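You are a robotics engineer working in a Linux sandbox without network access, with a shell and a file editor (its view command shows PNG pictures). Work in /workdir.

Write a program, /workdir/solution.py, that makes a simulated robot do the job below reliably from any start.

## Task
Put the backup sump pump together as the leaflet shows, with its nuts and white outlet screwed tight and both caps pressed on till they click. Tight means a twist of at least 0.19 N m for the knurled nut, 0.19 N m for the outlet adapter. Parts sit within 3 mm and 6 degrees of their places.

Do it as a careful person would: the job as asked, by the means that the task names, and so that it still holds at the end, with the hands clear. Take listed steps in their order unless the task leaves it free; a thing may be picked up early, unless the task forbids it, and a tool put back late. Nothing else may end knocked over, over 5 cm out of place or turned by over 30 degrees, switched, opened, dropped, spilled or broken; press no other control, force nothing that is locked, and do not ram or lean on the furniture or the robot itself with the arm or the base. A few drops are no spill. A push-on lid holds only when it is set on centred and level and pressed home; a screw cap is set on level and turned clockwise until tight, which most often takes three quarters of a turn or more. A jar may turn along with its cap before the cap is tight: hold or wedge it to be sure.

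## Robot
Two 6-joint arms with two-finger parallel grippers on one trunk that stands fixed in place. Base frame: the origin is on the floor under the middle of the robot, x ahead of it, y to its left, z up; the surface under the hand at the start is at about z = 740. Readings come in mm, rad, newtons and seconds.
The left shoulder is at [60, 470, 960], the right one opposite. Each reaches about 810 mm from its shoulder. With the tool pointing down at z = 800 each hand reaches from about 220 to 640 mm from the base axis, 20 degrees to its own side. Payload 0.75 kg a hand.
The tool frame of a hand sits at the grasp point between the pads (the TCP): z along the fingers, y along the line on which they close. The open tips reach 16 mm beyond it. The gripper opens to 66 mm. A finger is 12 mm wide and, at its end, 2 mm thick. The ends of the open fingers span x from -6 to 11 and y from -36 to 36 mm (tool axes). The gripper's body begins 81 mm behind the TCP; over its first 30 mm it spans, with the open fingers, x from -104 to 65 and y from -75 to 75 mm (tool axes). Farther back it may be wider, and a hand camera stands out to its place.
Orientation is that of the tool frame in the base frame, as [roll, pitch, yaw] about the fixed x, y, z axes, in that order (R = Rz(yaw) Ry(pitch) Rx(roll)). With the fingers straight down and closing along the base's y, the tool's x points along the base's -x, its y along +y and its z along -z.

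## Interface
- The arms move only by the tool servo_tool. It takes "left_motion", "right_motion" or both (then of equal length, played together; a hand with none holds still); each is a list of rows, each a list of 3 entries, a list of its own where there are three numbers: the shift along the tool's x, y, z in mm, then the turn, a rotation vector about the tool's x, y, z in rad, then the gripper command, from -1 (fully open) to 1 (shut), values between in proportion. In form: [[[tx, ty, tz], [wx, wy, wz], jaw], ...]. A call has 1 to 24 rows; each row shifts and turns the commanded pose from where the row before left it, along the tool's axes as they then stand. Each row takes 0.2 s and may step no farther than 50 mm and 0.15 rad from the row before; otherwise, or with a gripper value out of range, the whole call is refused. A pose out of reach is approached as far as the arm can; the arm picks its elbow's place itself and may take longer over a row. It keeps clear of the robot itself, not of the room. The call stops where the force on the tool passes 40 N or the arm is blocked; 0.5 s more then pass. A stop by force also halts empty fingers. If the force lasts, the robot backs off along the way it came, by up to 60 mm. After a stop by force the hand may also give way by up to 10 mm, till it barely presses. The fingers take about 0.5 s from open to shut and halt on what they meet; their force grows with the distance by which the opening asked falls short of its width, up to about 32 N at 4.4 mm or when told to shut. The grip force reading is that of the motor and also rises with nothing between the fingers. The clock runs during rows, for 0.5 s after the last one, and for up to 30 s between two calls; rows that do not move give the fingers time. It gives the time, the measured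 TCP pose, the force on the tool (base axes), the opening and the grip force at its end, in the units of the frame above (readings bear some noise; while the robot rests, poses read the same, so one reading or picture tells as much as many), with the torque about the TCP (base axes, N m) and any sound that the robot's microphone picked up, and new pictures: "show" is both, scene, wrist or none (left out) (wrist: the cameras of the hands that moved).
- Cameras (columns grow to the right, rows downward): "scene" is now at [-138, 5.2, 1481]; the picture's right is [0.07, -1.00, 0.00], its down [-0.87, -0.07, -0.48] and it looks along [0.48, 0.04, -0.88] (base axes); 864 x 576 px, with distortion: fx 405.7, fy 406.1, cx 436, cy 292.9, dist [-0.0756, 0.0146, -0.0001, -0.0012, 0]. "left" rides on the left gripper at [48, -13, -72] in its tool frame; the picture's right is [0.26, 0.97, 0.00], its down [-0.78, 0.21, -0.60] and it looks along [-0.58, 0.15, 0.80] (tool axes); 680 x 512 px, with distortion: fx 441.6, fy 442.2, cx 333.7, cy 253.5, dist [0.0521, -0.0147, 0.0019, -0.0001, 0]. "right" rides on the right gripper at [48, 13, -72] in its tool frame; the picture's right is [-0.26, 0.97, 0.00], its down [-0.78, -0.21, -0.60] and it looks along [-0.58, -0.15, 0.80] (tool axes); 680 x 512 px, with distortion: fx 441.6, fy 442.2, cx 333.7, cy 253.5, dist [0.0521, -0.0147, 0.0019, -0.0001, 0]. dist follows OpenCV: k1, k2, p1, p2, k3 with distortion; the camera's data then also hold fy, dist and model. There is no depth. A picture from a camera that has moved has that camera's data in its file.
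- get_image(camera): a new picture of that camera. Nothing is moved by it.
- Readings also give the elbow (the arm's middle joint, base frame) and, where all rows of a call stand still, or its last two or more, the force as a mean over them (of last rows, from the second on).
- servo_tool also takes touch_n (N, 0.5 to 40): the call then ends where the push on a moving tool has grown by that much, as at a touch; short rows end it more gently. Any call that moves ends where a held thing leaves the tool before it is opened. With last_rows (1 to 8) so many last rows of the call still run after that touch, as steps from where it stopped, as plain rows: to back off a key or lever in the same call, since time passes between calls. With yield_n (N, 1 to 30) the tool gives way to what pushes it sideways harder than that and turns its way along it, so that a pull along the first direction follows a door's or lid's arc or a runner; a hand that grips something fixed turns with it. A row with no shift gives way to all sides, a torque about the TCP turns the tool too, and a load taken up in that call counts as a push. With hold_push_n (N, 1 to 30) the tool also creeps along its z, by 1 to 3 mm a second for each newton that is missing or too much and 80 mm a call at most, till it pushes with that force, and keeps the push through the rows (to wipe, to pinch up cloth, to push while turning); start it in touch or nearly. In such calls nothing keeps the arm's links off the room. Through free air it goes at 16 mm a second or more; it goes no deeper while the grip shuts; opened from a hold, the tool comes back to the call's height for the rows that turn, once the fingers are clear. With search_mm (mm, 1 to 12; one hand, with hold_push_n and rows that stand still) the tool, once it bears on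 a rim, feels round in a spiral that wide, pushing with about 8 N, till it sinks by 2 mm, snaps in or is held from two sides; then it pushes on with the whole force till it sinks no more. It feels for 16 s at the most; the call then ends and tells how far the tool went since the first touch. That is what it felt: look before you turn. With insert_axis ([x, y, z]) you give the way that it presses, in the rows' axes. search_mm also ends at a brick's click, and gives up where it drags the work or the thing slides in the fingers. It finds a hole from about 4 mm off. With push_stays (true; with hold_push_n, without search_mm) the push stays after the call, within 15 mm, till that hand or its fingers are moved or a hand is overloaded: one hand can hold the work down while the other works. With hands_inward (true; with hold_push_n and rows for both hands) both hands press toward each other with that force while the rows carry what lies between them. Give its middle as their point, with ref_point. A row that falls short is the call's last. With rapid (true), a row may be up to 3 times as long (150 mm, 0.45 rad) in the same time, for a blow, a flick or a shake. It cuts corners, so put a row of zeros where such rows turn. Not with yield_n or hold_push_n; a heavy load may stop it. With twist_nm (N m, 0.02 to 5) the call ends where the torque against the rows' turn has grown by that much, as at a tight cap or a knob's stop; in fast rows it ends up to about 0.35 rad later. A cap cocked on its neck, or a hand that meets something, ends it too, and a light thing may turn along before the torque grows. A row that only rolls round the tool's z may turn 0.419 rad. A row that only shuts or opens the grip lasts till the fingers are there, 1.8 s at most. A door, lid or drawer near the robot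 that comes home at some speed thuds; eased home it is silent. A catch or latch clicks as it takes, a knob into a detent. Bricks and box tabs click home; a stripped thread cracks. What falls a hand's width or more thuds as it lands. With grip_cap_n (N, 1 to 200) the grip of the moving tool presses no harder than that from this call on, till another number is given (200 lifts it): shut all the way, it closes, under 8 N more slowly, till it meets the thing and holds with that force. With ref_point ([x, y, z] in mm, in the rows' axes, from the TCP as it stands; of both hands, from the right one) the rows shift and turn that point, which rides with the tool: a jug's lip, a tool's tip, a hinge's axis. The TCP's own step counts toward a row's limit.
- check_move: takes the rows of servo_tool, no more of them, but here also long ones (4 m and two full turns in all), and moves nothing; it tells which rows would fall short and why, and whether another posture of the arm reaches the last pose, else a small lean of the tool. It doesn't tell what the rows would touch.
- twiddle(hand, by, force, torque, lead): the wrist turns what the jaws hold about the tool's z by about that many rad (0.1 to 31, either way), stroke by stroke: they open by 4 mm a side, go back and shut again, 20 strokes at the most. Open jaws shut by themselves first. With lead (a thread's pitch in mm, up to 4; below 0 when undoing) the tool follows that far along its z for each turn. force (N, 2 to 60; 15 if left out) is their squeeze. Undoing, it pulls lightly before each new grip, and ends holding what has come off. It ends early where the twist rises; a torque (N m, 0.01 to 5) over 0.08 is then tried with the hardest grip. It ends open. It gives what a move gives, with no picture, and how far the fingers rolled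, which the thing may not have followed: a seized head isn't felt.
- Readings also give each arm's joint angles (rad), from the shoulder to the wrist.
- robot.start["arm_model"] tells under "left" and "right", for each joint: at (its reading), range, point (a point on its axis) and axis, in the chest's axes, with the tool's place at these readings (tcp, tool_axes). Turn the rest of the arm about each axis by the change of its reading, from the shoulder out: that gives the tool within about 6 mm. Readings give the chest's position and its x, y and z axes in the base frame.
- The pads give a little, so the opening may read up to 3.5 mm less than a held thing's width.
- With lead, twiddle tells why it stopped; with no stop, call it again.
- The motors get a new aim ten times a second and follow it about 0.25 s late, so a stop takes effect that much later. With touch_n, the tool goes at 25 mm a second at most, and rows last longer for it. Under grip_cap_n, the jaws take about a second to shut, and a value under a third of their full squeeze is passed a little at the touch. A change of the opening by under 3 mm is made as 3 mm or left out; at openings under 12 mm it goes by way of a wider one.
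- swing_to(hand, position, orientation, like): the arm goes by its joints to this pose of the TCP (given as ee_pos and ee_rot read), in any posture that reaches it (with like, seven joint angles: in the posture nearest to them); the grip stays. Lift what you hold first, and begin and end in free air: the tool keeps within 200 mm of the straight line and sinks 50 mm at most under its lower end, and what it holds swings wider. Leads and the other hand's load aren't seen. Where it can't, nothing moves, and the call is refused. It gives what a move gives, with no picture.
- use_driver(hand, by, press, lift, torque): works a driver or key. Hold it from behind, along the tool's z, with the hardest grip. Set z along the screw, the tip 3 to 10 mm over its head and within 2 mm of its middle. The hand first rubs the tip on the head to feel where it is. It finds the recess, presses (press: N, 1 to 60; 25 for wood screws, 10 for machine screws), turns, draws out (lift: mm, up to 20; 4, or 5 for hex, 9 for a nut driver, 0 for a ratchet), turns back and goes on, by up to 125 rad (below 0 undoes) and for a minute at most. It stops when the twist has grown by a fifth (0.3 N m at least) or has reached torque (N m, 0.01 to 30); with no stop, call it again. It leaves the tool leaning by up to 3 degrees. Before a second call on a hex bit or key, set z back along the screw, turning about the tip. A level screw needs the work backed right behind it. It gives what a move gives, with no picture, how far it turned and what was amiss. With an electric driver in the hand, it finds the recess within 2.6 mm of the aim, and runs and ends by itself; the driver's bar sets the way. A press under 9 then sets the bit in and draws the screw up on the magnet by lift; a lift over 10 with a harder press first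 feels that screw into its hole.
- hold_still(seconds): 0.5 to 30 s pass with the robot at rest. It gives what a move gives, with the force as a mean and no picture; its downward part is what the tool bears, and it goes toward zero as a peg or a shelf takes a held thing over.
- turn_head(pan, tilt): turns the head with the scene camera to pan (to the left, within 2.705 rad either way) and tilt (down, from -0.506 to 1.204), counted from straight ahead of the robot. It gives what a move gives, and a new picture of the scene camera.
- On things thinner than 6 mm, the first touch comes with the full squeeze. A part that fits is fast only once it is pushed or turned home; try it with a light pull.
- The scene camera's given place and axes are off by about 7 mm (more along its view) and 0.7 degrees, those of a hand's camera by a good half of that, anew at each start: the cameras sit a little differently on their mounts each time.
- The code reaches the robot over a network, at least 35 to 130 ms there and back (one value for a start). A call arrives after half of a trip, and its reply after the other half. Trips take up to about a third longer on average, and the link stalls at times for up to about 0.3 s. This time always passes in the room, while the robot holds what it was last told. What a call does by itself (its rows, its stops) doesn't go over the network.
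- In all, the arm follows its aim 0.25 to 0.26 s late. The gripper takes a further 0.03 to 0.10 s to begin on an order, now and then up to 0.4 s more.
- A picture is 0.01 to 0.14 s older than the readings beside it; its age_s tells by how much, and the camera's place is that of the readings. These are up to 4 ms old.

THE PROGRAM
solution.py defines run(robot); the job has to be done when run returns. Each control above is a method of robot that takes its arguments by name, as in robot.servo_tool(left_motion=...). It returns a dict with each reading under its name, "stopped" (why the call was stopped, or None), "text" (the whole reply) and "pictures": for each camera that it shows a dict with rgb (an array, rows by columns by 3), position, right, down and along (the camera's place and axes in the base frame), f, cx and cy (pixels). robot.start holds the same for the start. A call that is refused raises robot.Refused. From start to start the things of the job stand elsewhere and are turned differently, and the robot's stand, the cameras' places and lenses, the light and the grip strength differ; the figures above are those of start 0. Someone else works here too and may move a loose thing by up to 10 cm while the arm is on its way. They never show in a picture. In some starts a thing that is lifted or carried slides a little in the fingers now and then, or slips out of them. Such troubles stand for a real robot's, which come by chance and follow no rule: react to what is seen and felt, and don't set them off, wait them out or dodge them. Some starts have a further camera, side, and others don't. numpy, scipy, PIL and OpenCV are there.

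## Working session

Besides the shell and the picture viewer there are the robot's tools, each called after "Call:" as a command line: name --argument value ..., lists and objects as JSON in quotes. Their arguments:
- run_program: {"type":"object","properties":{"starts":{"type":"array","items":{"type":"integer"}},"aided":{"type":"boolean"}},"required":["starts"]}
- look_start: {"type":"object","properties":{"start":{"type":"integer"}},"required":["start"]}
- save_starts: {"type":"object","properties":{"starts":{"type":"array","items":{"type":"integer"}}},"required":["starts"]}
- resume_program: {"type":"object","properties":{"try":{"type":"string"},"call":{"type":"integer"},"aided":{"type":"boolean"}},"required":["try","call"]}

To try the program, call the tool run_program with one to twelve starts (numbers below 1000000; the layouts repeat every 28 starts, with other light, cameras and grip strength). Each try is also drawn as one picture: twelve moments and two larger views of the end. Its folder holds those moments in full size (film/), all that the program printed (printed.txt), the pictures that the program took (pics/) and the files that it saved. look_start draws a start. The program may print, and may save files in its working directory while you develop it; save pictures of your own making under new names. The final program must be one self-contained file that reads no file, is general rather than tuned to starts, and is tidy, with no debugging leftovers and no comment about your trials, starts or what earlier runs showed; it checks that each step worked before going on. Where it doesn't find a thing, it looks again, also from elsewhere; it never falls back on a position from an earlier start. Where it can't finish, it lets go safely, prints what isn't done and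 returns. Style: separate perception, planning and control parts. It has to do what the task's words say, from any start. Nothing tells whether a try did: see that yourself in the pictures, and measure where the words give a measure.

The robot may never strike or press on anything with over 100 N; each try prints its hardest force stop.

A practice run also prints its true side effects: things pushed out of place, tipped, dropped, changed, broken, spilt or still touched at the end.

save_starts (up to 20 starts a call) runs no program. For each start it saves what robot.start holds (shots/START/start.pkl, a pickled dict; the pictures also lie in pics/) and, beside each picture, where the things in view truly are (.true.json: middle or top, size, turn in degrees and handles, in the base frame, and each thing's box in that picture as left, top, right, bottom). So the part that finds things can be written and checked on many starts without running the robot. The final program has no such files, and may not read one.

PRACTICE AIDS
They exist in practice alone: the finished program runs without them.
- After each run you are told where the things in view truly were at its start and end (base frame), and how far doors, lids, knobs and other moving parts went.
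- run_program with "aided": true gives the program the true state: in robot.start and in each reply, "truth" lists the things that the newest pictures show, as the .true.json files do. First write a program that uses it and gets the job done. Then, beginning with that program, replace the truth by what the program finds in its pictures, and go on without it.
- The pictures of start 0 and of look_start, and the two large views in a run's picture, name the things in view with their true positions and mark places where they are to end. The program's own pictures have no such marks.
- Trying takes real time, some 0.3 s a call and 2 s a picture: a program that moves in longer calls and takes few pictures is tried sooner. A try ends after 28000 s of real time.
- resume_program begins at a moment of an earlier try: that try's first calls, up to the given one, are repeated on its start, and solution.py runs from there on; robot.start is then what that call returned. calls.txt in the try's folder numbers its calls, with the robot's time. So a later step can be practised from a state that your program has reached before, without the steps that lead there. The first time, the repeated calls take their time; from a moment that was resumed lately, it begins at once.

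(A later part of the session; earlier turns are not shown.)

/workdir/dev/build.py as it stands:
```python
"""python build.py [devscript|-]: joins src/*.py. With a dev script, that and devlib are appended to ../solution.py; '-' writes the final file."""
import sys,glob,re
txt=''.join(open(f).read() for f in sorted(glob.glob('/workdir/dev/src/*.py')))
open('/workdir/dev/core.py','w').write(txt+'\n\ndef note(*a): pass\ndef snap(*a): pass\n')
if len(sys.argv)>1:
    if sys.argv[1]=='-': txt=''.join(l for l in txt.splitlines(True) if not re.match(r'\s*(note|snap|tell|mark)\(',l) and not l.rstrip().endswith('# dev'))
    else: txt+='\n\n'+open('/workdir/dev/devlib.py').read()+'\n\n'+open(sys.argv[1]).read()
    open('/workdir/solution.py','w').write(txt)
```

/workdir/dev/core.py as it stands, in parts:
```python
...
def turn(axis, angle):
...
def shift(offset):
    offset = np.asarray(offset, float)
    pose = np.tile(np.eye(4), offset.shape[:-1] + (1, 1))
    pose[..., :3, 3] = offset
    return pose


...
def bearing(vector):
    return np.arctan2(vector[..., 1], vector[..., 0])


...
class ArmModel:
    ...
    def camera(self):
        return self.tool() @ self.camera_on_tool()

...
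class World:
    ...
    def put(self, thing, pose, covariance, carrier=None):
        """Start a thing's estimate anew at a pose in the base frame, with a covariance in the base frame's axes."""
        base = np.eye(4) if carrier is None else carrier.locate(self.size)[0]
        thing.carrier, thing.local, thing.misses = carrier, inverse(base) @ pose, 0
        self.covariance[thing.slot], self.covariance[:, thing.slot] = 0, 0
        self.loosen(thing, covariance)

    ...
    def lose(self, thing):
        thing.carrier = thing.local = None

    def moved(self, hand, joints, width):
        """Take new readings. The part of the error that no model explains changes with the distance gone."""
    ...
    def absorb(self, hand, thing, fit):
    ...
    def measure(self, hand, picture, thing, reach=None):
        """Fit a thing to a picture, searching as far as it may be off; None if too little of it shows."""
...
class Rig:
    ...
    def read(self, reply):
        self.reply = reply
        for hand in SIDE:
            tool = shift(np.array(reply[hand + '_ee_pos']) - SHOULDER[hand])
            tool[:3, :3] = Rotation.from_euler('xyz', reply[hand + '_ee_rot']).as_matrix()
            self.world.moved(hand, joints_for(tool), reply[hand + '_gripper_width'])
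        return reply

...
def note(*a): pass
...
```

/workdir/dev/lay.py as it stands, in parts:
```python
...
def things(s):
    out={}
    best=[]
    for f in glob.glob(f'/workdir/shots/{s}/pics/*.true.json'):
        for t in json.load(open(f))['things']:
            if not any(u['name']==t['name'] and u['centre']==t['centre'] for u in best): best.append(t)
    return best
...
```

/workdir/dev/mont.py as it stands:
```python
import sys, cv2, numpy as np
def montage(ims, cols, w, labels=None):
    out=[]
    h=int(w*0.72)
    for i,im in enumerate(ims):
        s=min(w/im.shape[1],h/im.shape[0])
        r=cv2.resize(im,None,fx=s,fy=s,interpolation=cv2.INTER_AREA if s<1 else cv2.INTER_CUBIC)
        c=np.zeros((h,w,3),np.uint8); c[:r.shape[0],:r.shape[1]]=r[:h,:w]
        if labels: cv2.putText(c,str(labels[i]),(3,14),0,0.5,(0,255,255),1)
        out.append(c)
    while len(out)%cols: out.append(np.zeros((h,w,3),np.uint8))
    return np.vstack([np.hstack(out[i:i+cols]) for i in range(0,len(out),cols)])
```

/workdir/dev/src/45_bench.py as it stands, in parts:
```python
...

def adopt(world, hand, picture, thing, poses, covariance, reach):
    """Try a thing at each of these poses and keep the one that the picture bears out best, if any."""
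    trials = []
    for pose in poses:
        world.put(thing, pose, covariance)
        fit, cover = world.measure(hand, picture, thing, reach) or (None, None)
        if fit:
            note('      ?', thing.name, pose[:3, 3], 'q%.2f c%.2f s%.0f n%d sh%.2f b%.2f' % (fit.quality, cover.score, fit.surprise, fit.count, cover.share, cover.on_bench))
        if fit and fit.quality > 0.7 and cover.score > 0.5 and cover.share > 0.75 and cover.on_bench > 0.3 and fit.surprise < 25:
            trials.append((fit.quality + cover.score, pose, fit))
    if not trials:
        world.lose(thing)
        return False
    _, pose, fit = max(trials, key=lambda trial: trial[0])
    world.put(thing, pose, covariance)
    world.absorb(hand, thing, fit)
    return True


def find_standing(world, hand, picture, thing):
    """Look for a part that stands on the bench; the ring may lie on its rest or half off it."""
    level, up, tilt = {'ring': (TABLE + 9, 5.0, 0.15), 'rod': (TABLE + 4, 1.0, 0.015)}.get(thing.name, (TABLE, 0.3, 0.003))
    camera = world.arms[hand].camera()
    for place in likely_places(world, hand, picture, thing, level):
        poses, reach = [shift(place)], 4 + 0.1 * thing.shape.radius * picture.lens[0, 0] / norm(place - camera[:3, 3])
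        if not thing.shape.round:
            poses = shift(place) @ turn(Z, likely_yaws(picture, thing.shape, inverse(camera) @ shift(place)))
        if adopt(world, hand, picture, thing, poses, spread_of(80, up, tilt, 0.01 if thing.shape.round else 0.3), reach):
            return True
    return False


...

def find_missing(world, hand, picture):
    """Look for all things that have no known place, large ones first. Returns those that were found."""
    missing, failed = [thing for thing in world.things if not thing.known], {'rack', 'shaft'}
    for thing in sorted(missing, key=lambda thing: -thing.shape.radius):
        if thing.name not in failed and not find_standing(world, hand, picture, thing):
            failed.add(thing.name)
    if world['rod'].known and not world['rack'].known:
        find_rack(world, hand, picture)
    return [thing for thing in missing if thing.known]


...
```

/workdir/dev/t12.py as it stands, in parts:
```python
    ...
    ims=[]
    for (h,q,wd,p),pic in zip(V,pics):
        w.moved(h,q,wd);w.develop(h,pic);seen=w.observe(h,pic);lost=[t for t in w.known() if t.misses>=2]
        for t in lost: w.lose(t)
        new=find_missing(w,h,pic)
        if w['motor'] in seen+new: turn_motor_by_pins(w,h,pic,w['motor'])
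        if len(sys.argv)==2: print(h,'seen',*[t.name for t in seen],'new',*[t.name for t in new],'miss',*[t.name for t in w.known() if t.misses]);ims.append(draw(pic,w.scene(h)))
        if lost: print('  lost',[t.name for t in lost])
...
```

View /workdir/start0/pics/000_scene.png

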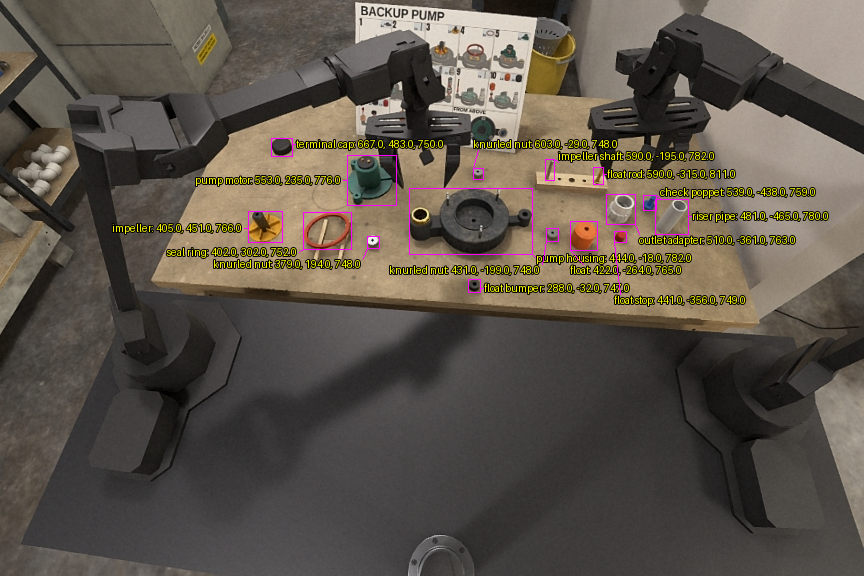

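```bash
cd /workdir/dev; cat vis.py; export OMP_NUM_THREADS=1 OPENBLAS_NUM_THREADS=1; python build.py; python t12.py 4 2>&1 | cut -c1-200 | head -70
```

```text
import pickle,json,sys,time
from core import *
from mont import montage
from lay import things as true_things
np.set_printoptions(precision=2,suppress=True,linewidth=200)
SHORT={'pump housing':'housing','impeller shaft':'shaft','impeller':'impeller','seal ring':'ring','pump motor':'motor','check poppet':'poppet','riser pipe':'riser','float rod':'rod','float bumper':'bumper','float':'float','knurled nut':'nut','terminal cap':'cap','outlet adapter':'adapter','float stop':'stop'}
def true_pose(t):
    n=SHORT[t['name']];off={'housing':(6,0),'motor':(0,10.2)}.get(n,(0,0));M=shift(t['centre'])@turn(Z,np.radians(t['yaw']))@shift((-off[0],-off[1],-SHAPES[n].height/2))
    if t['tilt']==0: M[2,3]=t['foot_top_z'][0]
    return M
def rpose(r,h):
    M=shift(r[h+'_ee_pos']);M[:3,:3]=Rotation.from_euler('xyz',r[h+'_ee_rot']).as_matrix();return M
def views(run):
    L=pickle.load(open(f'/workdir/runs/{run}/log.pkl','rb'));out=[]
    for e in L[1:]:
        for h,p in e['r'].get('pictures',{}).items():
            if h in SIDE: out.append((h,joints_for(shift(-SHOULDER[h])@rpose(e['r'],h)),e['r'][h+'_gripper_width'],p))
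    return out
def draw(pic,scene,scale=1,cols=None,gamma=0.75):
    im=cv2.resize((255*(pic.rgb[...,::-1]/255.)**gamma).astype(np.uint8),None,fx=scale,fy=scale,interpolation=cv2.INTER_CUBIC)
    for k,(sh,M) in enumerate(scene):
        _,uv,n,a,b=visible_edges(pic,sh,M,scene[:k]+scene[k+1:])
        for p in uv: cv2.circle(im,tuple(np.rint(((p+.5)*scale-.5)*4).astype(int)),4,cols[k] if cols else (0,255,0),-1,cv2.LINE_AA,2)
    return im
      ? motor [532.97 363.33 740.  ] q0.87 c0.89 s1 n303 sh1.00 b1.00
      ? motor [532.97 363.33 740.  ] q0.81 c0.89 s1 n304 sh1.00 b1.00
      ? ring [379.39 372.69 749.  ] q0.80 c0.91 s0 n174 sh0.71 b0.88
      ? impeller [365.06 555.35 740.  ] q0.90 c0.76 s2 n115 sh1.00 b0.98
      ? adapter [234.67 620.23 740.  ] q0.06 c0.40 s0 n123 sh0.99 b0.32
      ? adapter [235.79 577.05 740.  ] q0.05 c0.40 s0 n104 sh0.84 b0.31
      ? adapter [383.67 771.92 740.  ] q0.12 c0.40 s0 n92 sh0.97 b0.43
      ? cap [599.03 586.17 740.  ] q0.99 c0.92 s0 n58 sh1.00 b1.00
      ? riser [239.7  535.12 740.  ] q0.12 c0.41 s0 n58 sh0.70 b0.29
      ? riser [390.61 762.8  740.  ] q0.11 c0.42 s0 n42 sh0.87 b0.47
      ? riser [240.13 567.29 740.  ] q0.08 c0.41 s0 n78 sh0.93 b0.30
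      ? nut [243.39 505.7  740.  ] q0.14 c0.45 s0 n28 sh0.92 b0.32
      ? nut [704.16 390.11 740.  ] q0.38 c0.53 s0 n29 sh1.00 b0.55
      ? nut [393.21 775.56 740.  ] q0.27 c0.48 s0 n23 sh0.94 b0.42
      ? bumper [297.78 785.94 740.  ] q0.47 c0.48 s0 n17 sh0.66 b0.46
      ? bumper [244.17 518.29 740.  ] q0.29 c0.42 s0 n42 sh1.00 b0.24
      ? bumper [395.32 784.03 740.  ] q0.19 c0.37 s0 n29 sh1.00 b0.22
      ? stop [334.66 357.92 740.  ] q0.37 c0.42 s0 n35 sh1.00 b0.68
      ? stop [420.73 348.74 740.  ] q0.24 c0.38 s0 n32 sh1.00 b0.73
      ? stop [424.97 394.6  740.  ] q0.21 c0.41 s0 n32 sh1.00 b0.69
left seen new impeller motor cap miss
      ? housing [752.63 827.08 740.  ] q0.27 c0.43 s1 n230 sh0.80 b0.35
      ? housing [752.63 827.08 740.  ] q0.24 c0.46 s8 n229 sh0.80 b0.42
      ? housing [988.01 544.5  740.  ] q0.19 c0.38 s7 n245 sh0.91 b0.31
      ? housing [988.01 544.5  740.  ] q0.20 c0.41 s5 n237 sh0.78 b0.33
      ? housing [946.14 672.68 740.  ] q0.12 c0.30 s0 n276 sh1.00 b0.25
      ? housing [946.14 672.68 740.  ] q0.20 c0.31 s1 n292 sh1.00 b0.36
      ? adapter [962.19 492.66 740.  ] q0.17 c0.47 s0 n56 sh0.99 b0.38
      ? adapter [720.32 384.2  740.  ] q0.17 c0.49 s0 n114 sh0.87 b0.61
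      ? adapter [692.   780.09 740.  ] q0.08 c0.38 s0 n68 sh0.99 b0.44
      ? riser [917.85 474.55 740.  ] q0.17 c0.42 s0 n37 sh0.96 b0.40
      ? riser [916.98 506.79 740.  ] q0.06 c0.34 s0 n49 sh1.00 b0.42
      ? riser [747.1  752.01 740.  ] q0.10 c0.37 s0 n48 sh1.00 b0.38
      ? nut [936.26 477.01 740.  ] q0.19 c0.52 s0 n27 sh1.00 b0.53
      ? nut [937.83 515.5  740.  ] q0.14 c0.53 s0 n28 sh1.00 b0.50
      ? nut [937.43 588.67 740.  ] q0.24 c0.36 s0 n27 sh1.00 b0.60
      ? bumper [681.58 787.53 740.  ] q0.31 c0.46 s0 n26 sh1.00 b0.41
      ? bumper [458.41 787.4  740.  ] q0.31 c0.45 s0 n24 sh0.95 b0.37
      ? bumper [955.69 479.77 740.  ] q0.21 c0.43 s0 n26 sh1.00 b0.41
left seen cap motor new miss
      ? housing [553.92 144.22 740.  ] q0.79 c0.88 s0 n380 sh0.64 b0.95
      ? housing [553.92 144.22 740.  ] q0.51 c0.79 s0 n489 sh0.71 b0.99
      ? adapter [715.97  16.2  740.  ] q0.20 c0.60 s0 n70 sh1.00 b0.61
      ? adapter [728.84 385.47 740.  ] q0.20 c0.49 s0 n109 sh1.00 b0.43
      ? adapter [703.46 191.51 740.  ] q0.17 c0.39 s0 n106 sh1.00 b0.35
      ? riser [717.04 186.8  740.  ] q0.30 c0.36 s0 n62 sh1.00 b0.15
      ? riser [911.8  447.93 740.  ] q0.17 c0.42 s0 n36 sh0.93 b0.33
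      ? riser [691.73 352.97 740.  ] q0.28 c0.34 s0 n95 sh1.00 b0.40
      ? nut [707.32 394.4  740.  ] q0.33 c0.56 s0 n34 sh1.00 b0.55
      ? nut [937.1  472.97 740.  ] q0.24 c0.50 s0 n29 sh1.00 b0.51
      ? nut [703.71  51.56 740.  ] q0.34 c0.47 s0 n31 sh1.00 b0.46
      ? bumper [544.96 269.82 740.  ] q0.28 c0.49 s0 n41 sh1.00 b0.40
      ? bumper [483.27 109.34 740.  ] q0.35 c0.45 s0 n29 sh0.97 b0.47
      ? bumper [497.22 194.58 740.  ] q0.48 c0.41 s0 n37 sh1.00 b0.33
left seen motor new miss
      ? housing [545.56 140.53 740.  ] q0.54 c0.75 s0 n457 sh0.83 b0.85
      ? housing [545.56 140.53 740.  ] q0.47 c0.78 s0 n602 sh1.00 b0.90
      ? housing [ 253.92 -105.55  740.  ] q0.14 c0.43 s0 n160 sh0.70 b0.64
      ? housing [ 253.92 -105.55  740.  ] q0.13 c0.44 s1 n197 sh0.84 b0.74
      ? ring [376.31 373.18 749.  ] q0.92 c0.88 s0 n161 sh0.75 b0.85
      ? adapter [411.98 113.31 740.  ] q0.86 c0.95 s0 n112 sh1.00 b1.00
      ? float [476.33 -93.06 740.  ] q0.18 c0.61 s0 n45 sh0.86 b0.85
      ? riser [258.3   34.77 740.  ] q0.18 c0.43 s0 n42 sh0.94 b0.43
      ? riser [267.69  -9.55 740.  ] q0.11 c0.35 s0 n50 sh1.00 b0.36
      ? riser [269.03 -90.02 740.  ] q0.06 c0.34 s0 n48 sh1.00 b0.41
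      ? nut [ 346.5  -153.93  740.  ] q0.90 c0.83 s0 n25 sh1.00 b1.00
      ? nut [705.88 334.5  740.  ] q0.16 c0.53 s0 n32 sh0.91 b0.53
      ? nut [702.76  12.08 740.  ] q0.30 c0.54 s0 n31 sh1.00 b0.62
      ? nut [398.96 -92.66 740.  ] q0.94 c0.76 s0 n26 sh1.00 b1.00
      ? nut [705.9  334.52 740.  ] q0.16 c0.53 s0 n32 sh0.91 b0.53
```

```bash
cd /workdir/dev; python - <<'E'
import re
p='src/45_bench.py';s=open(p).read()
old=s[s.index("def adopt("):s.index("def find_standing(")]
new='''def adopt(world, hand, picture, thing, poses, covariance, reach):
    """Try a thing at each of these poses and keep the one that the picture bears out best, if any."""
    trials = []
    for pose in poses:
        for _ in range(3):
            world.put(thing, pose, covariance)
            fit, cover = world.measure(hand, picture, thing, reach) or (None, None)
            if not fit or cover.score < 0.5 or cover.on_bench < 0.3 or fit.quality < 0.35:
                break
            note('      ?', thing.name, pose[:3, 3], 'q%.2f c%.2f s%.0f n%d sh%.2f b%.2f' % (fit.quality, cover.score, fit.surprise, fit.count, cover.share, cover.on_bench))
            if fit.quality > 0.7 and fit.surprise < 25 and cover.share > (0.55 if fit.count > 150 else 0.8):
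                trials.append((fit.quality + cover.score, pose, fit))
                break
            found = world.arms[hand].camera() @ fit.pose
            pose = shift((*found[:2, 3], pose[2, 3])) @ turn(Z, bearing(found[:3, 0]))
    if not trials:
        world.lose(thing)
        return False
    _, pose, fit = max(trials, key=lambda trial: trial[0])
    world.put(thing, pose, covariance)
    world.absorb(hand, thing, fit)
    return True


'''
s=s.replace(old,new)
s=s.replace('''def find_missing(world, hand, picture):
    """Look for all things that have no known place, large ones first. Returns those that were found."""
    missing, failed = [thing for thing in world.things if not thing.known], {'rack', 'shaft'}
''','''def find_missing(world, hand, picture, least=0.0):
    """Look for the things of at least this radius that have no known place, large ones first. Returns those found."""
    missing, failed = [thing for thing in world.things if not thing.known and thing.shape.radius > least], {'rack', 'shaft'}
''')
open(p,'w').write(s)
p='t12.py';s=open(p).read()
s=s.replace("for (h,q,wd,p),pic in zip(V,pics):\n        w.moved(h,q,wd);w.develop","for least,((h,q,wd,p),pic) in itertools.product((15,0),list(zip(V,pics))):\n        w.moved(h,q,wd);w.develop").replace("find_missing(w,h,pic)","find_missing(w,h,pic,least)").replace("if len(sys.argv)==2: print(h","if len(sys.argv)==2 and least: print(h")
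open(p,'w').write(s)
E
export OMP_NUM_THREADS=1 OPENBLAS_NUM_THREADS=1; python build.py; python t12.py 4 16 27; python t12.py 16 | cut -c1-150 | head -40
```

```text
4 7.9 [ 3.56  2.16 -0.06] [4.29 1.96 4.24] housing yaw 1 motor yaw 0
16 10.7 [-1.64  9.21 -0.03] [11.22  3.68  0.51] housing yaw 1 impeller[-8.63  9.3  -0.06] motor yaw 1 !!adapter rod[ 9.58  9.79 -0.23] !!bumper cap[-7.41 12.89 -0.01]
  lost ['housing']
27 6.9 [-0.51  0.44 -0.03] [0.78 1.42 0.57] housing yaw -0 !!impeller motor yaw 0
left seen new miss
left seen new miss
      ? motor [594.14 210.56 740.  ] q0.80 c0.89 s3 n333 sh1.00 b1.00
      ? motor [594.14 210.56 740.  ] q0.89 c0.90 s3 n326 sh1.00 b0.99
      ? cap [760.98 322.28 740.  ] q1.00 c0.90 s0 n33 sh0.53 b1.00
      ? cap [757.54 321.72 740.  ] q1.00 c0.90 s0 n33 sh0.53 b1.00
      ? cap [757.53 321.72 740.  ] q1.00 c0.90 s0 n33 sh0.53 b1.00
left seen new motor miss
      ? housing [561.63 -40.92 740.  ] q0.54 c0.75 s1 n333 sh1.00 b0.91
      ? housing [560.6  -58.92 740.  ] q0.54 c0.75 s1 n333 sh1.00 b0.91
      ? housing [560.58 -58.85 740.  ] q0.54 c0.74 s1 n333 sh1.00 b0.91
      ? housing [561.63 -40.92 740.  ] q0.88 c0.92 s1 n334 sh0.99 b0.98
      ? ring [407.07 225.87 749.  ] q0.77 c0.91 s0 n242 sh1.00 b0.92
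left seen motor new housing ring miss
      ? cap [753.22 326.87 740.  ] q0.99 c0.89 s0 n31 sh0.79 b1.00
      ? cap [755.73 324.59 740.  ] q0.99 c0.89 s0 n31 sh0.79 b1.00
      ? cap [755.72 324.59 740.  ] q0.99 c0.89 s0 n31 sh0.79 b1.00
left seen motor ring housing new miss
      ? float [ 430.62 -385.61  740.  ] q0.79 c0.83 s0 n59 sh1.00 b0.72
left seen housing new float miss
left seen housing motor new miss
      ? cap [693.87 182.31 740.  ] q0.96 c0.82 s13 n31 sh1.00 b1.00
      ? riser [ 561.71 -215.42  740.  ] q0.92 c0.80 s2 n93 sh1.00 b0.94
right seen new riser cap miss housing
right seen housing motor riser ring cap new miss
right seen housing riser new miss
      ? impeller [433.74 428.4  740.  ] q0.79 c0.65 s0 n66 sh1.00 b0.91
right seen ring housing motor new impeller miss
right seen housing motor ring cap impeller new miss
      ? nut [735.18 134.98 740.  ] q0.44 c0.55 s0 n31 sh1.00 b0.59
      ? nut [736.87 131.97 740.  ] q0.44 c0.55 s0 n31 sh1.00 b0.59
      ? nut [737.01 131.98 740.  ] q0.44 c0.55 s0 n31 sh1.00 b0.59
      ? nut [983.34 240.62 740.  ] q0.41 c0.52 s0 n18 sh0.76 b0.55
      ? nut [980.18 246.71 740.  ] q0.41 c0.52 s0 n18 sh0.76 b0.55
      ? nut [980.16 246.73 740.  ] q0.41 c0.52 s0 n18 sh0.76 b0.55
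      ? bumper [1007.7    38.14  740.  ] q0.46 c0.64 s0 n18 sh1.00 b0.36
      ? bumper [1007.99   39.52  740.  ] q0.53 c0.64 s0 n18 sh1.00 b0.36
      ? bumper [1007.9    39.65  740.  ] q0.46 c0.64 s0 n18 sh1.00 b0.36
      ? bumper [1001.09  159.43  740.  ] q0.36 c0.54 s0 n23 sh1.00 b0.31
      ? bumper [1006.17  156.28  740.  ] q0.36 c0.54 s0 n23 sh1.00 b0.31
```

```bash
cd /workdir/dev; cp ../view/c0.png ../view/b.png; python lay.py | sed -n '1p;18p'; python - <<'E'
from lay import things
for t in things(16): print(t['name'],t['centre'])
E
```

```text
0 16 edge 250.0 shy -195.0 H [445. -24.] 102.0 [540. 585. 593. 523.] (10, -10, 0)
17 16 edge 300.0 shy -145.0 H [509.  49.] -94.0 [667. 556. 623. 596.] (81, -70, 40)
pump housing [582.0, -51.0, 782.0]
impeller shaft [640.0, -245.0, 782.0]
impeller [443.0, 420.0, 766.0]
seal ring [425.0, 235.0, 755.0]
pump motor [587.0, 216.0, 776.0]
check poppet [603.0, -333.0, 759.0]
riser pipe [558.0, -232.0, 780.0]
float rod [640.0, -365.0, 811.0]
float bumper [502.0, -456.0, 747.0]
float [463.0, -371.0, 765.0]
knurled nut [440.0, -194.0, 748.0]
knurled nut [368.0, 123.0, 748.0]
knurled nut [404.0, -25.0, 748.0]
terminal cap [769.0, 342.0, 750.0]
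outlet adapter [630.0, -498.0, 763.0]
float stop [455.0, -27.0, 749.0]
```

View /workdir/view/c0.png

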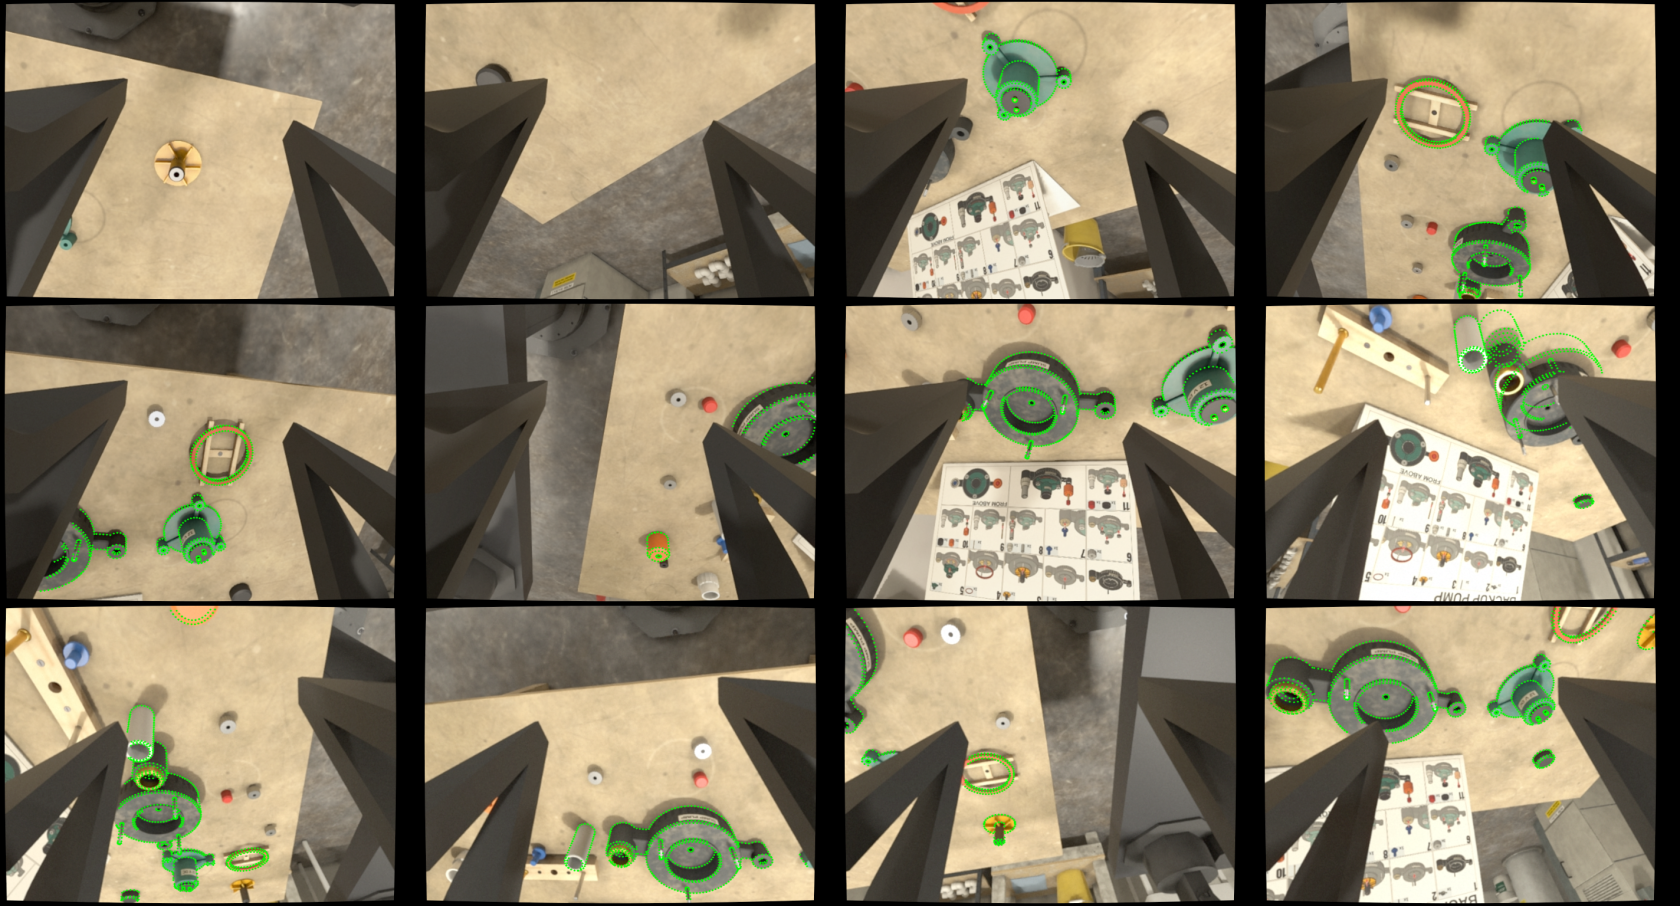

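```bash
cd /workdir; ls runs/018*/ runs/018*/pics | head -50; head -30 runs/018*/calls.txt | cut -c1-200; cat dev/dog.py dev/ov.py; df -h /workdir | tail -1; cat runs/018*/pics/$(ls runs/018*/pics | grep json | head -1)
```

```text
runs/018_start3/:
calls.txt
film
film.png
log.txt
ov
pics
printed.txt
solution.py

runs/018_start3/pics:
000_left.json
000_left.png
000_right.json
000_right.png
000_scene.json
000_scene.png
000_side.json
000_side.png
008_left.json
008_left.png
012_left.json
012_left.png
015_left.json
015_left.png
016_left.json
016_left.png
021_right.json
021_right.png
025_right.json
025_right.png
028_right.json
028_right.png
029_right.json
029_right.png
036_right.json
036_right.png
1 0.9 s swing_to
2 1.7 s swing_to
3 6.3 s servo_tool
4 11.7 s servo_tool
5 14.5 s servo_tool
6 18.3 s servo_tool
7 24.5 s servo_tool
8 26.2 s servo_tool
9 32.5 s servo_tool
10 36.7 s servo_tool
11 40.6 s servo_tool
12 46.6 s servo_tool
13 48.6 s servo_tool
14 52.6 s servo_tool
15 58.6 s servo_tool
16 60.2 s servo_tool
17 66.5 s servo_tool
18 70.7 s servo_tool
19 74.5 s servo_tool
20 80.6 s servo_tool
21 82.4 s servo_tool
22 87.8 s servo_tool
23 91.6 s servo_tool
"""Development watchdog: ends a try that computes too long between two calls, or lasts too long in all."""
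import threading, time, os, sys, traceback, signal
def guard(robot, idle=120, total=2400):
    state={'t':time.time(),'t0':time.time(),'busy':False}
    main=threading.current_thread().ident
    class Proxy:
        def __getattr__(s,n):
            a=getattr(robot,n)
            if n in('start','Refused'): return a
            def f(*x,**k):
                state['busy']=True
                try: return a(*x,**k)
                finally: state['t']=time.time(); state['busy']=False
            return f
    def watch():
        while True:
            threading.Event().wait(2)
            now=time.time()
            if (not state['busy'] and now-state['t']>idle) or now-state['t0']>total:
                print('WATCHDOG',now-state['t'],now-state['t0'])
                print(''.join(traceback.format_stack(sys._current_frames()[main]))); sys.stdout.flush()
                os._exit(3)
    threading.Thread(target=watch,daemon=True).start()
    return Proxy()
"""python ov.py run n1 n2 ... [-w width] : montage of overlay pictures to view/a.png"""
import sys,glob,cv2
from mont import montage
a=sys.argv[1:];w=None;cols=None
if '-w' in a: i=a.index('-w');w=int(a[i+1]);del a[i:i+2]
d=sorted(glob.glob(f'/workdir/runs/{a[0]}*'))[-1];ns=[]
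for x in a[1:]:
    if '-' in x: p,q=x.split('-');ns+=range(int(p),int(q)+1)
    else: ns.append(int(x))
ims=[cv2.imread(f'{d}/ov/{n:03d}.jpg') for n in ns];ims=[i for i in ims if i is not None]
cols=1 if len(ims)==1 else 2 if len(ims)<=4 else 3 if len(ims)<=9 else 4
cv2.imwrite('/workdir/view/a.png',montage(ims,cols,w or (680 if cols<3 else 520 if cols==3 else 400)))
/dev/vda        252G  2.6G   79G   4% /
{"position": [298.3, 219.0, 1125.0], "right": [-0.2527, 0.9675, 0.0124], "down": [0.7829, 0.1969, 0.5901], "along": [0.5684, 0.1589, -0.8072], "f": 441.6, "cx": 333.7, "cy": 253.5, "fy": 442.2, "dist": [0.0521, -0.0147, 0.0019, -0.0001, 0], "model": "radial", "age_s": 0.116}
```

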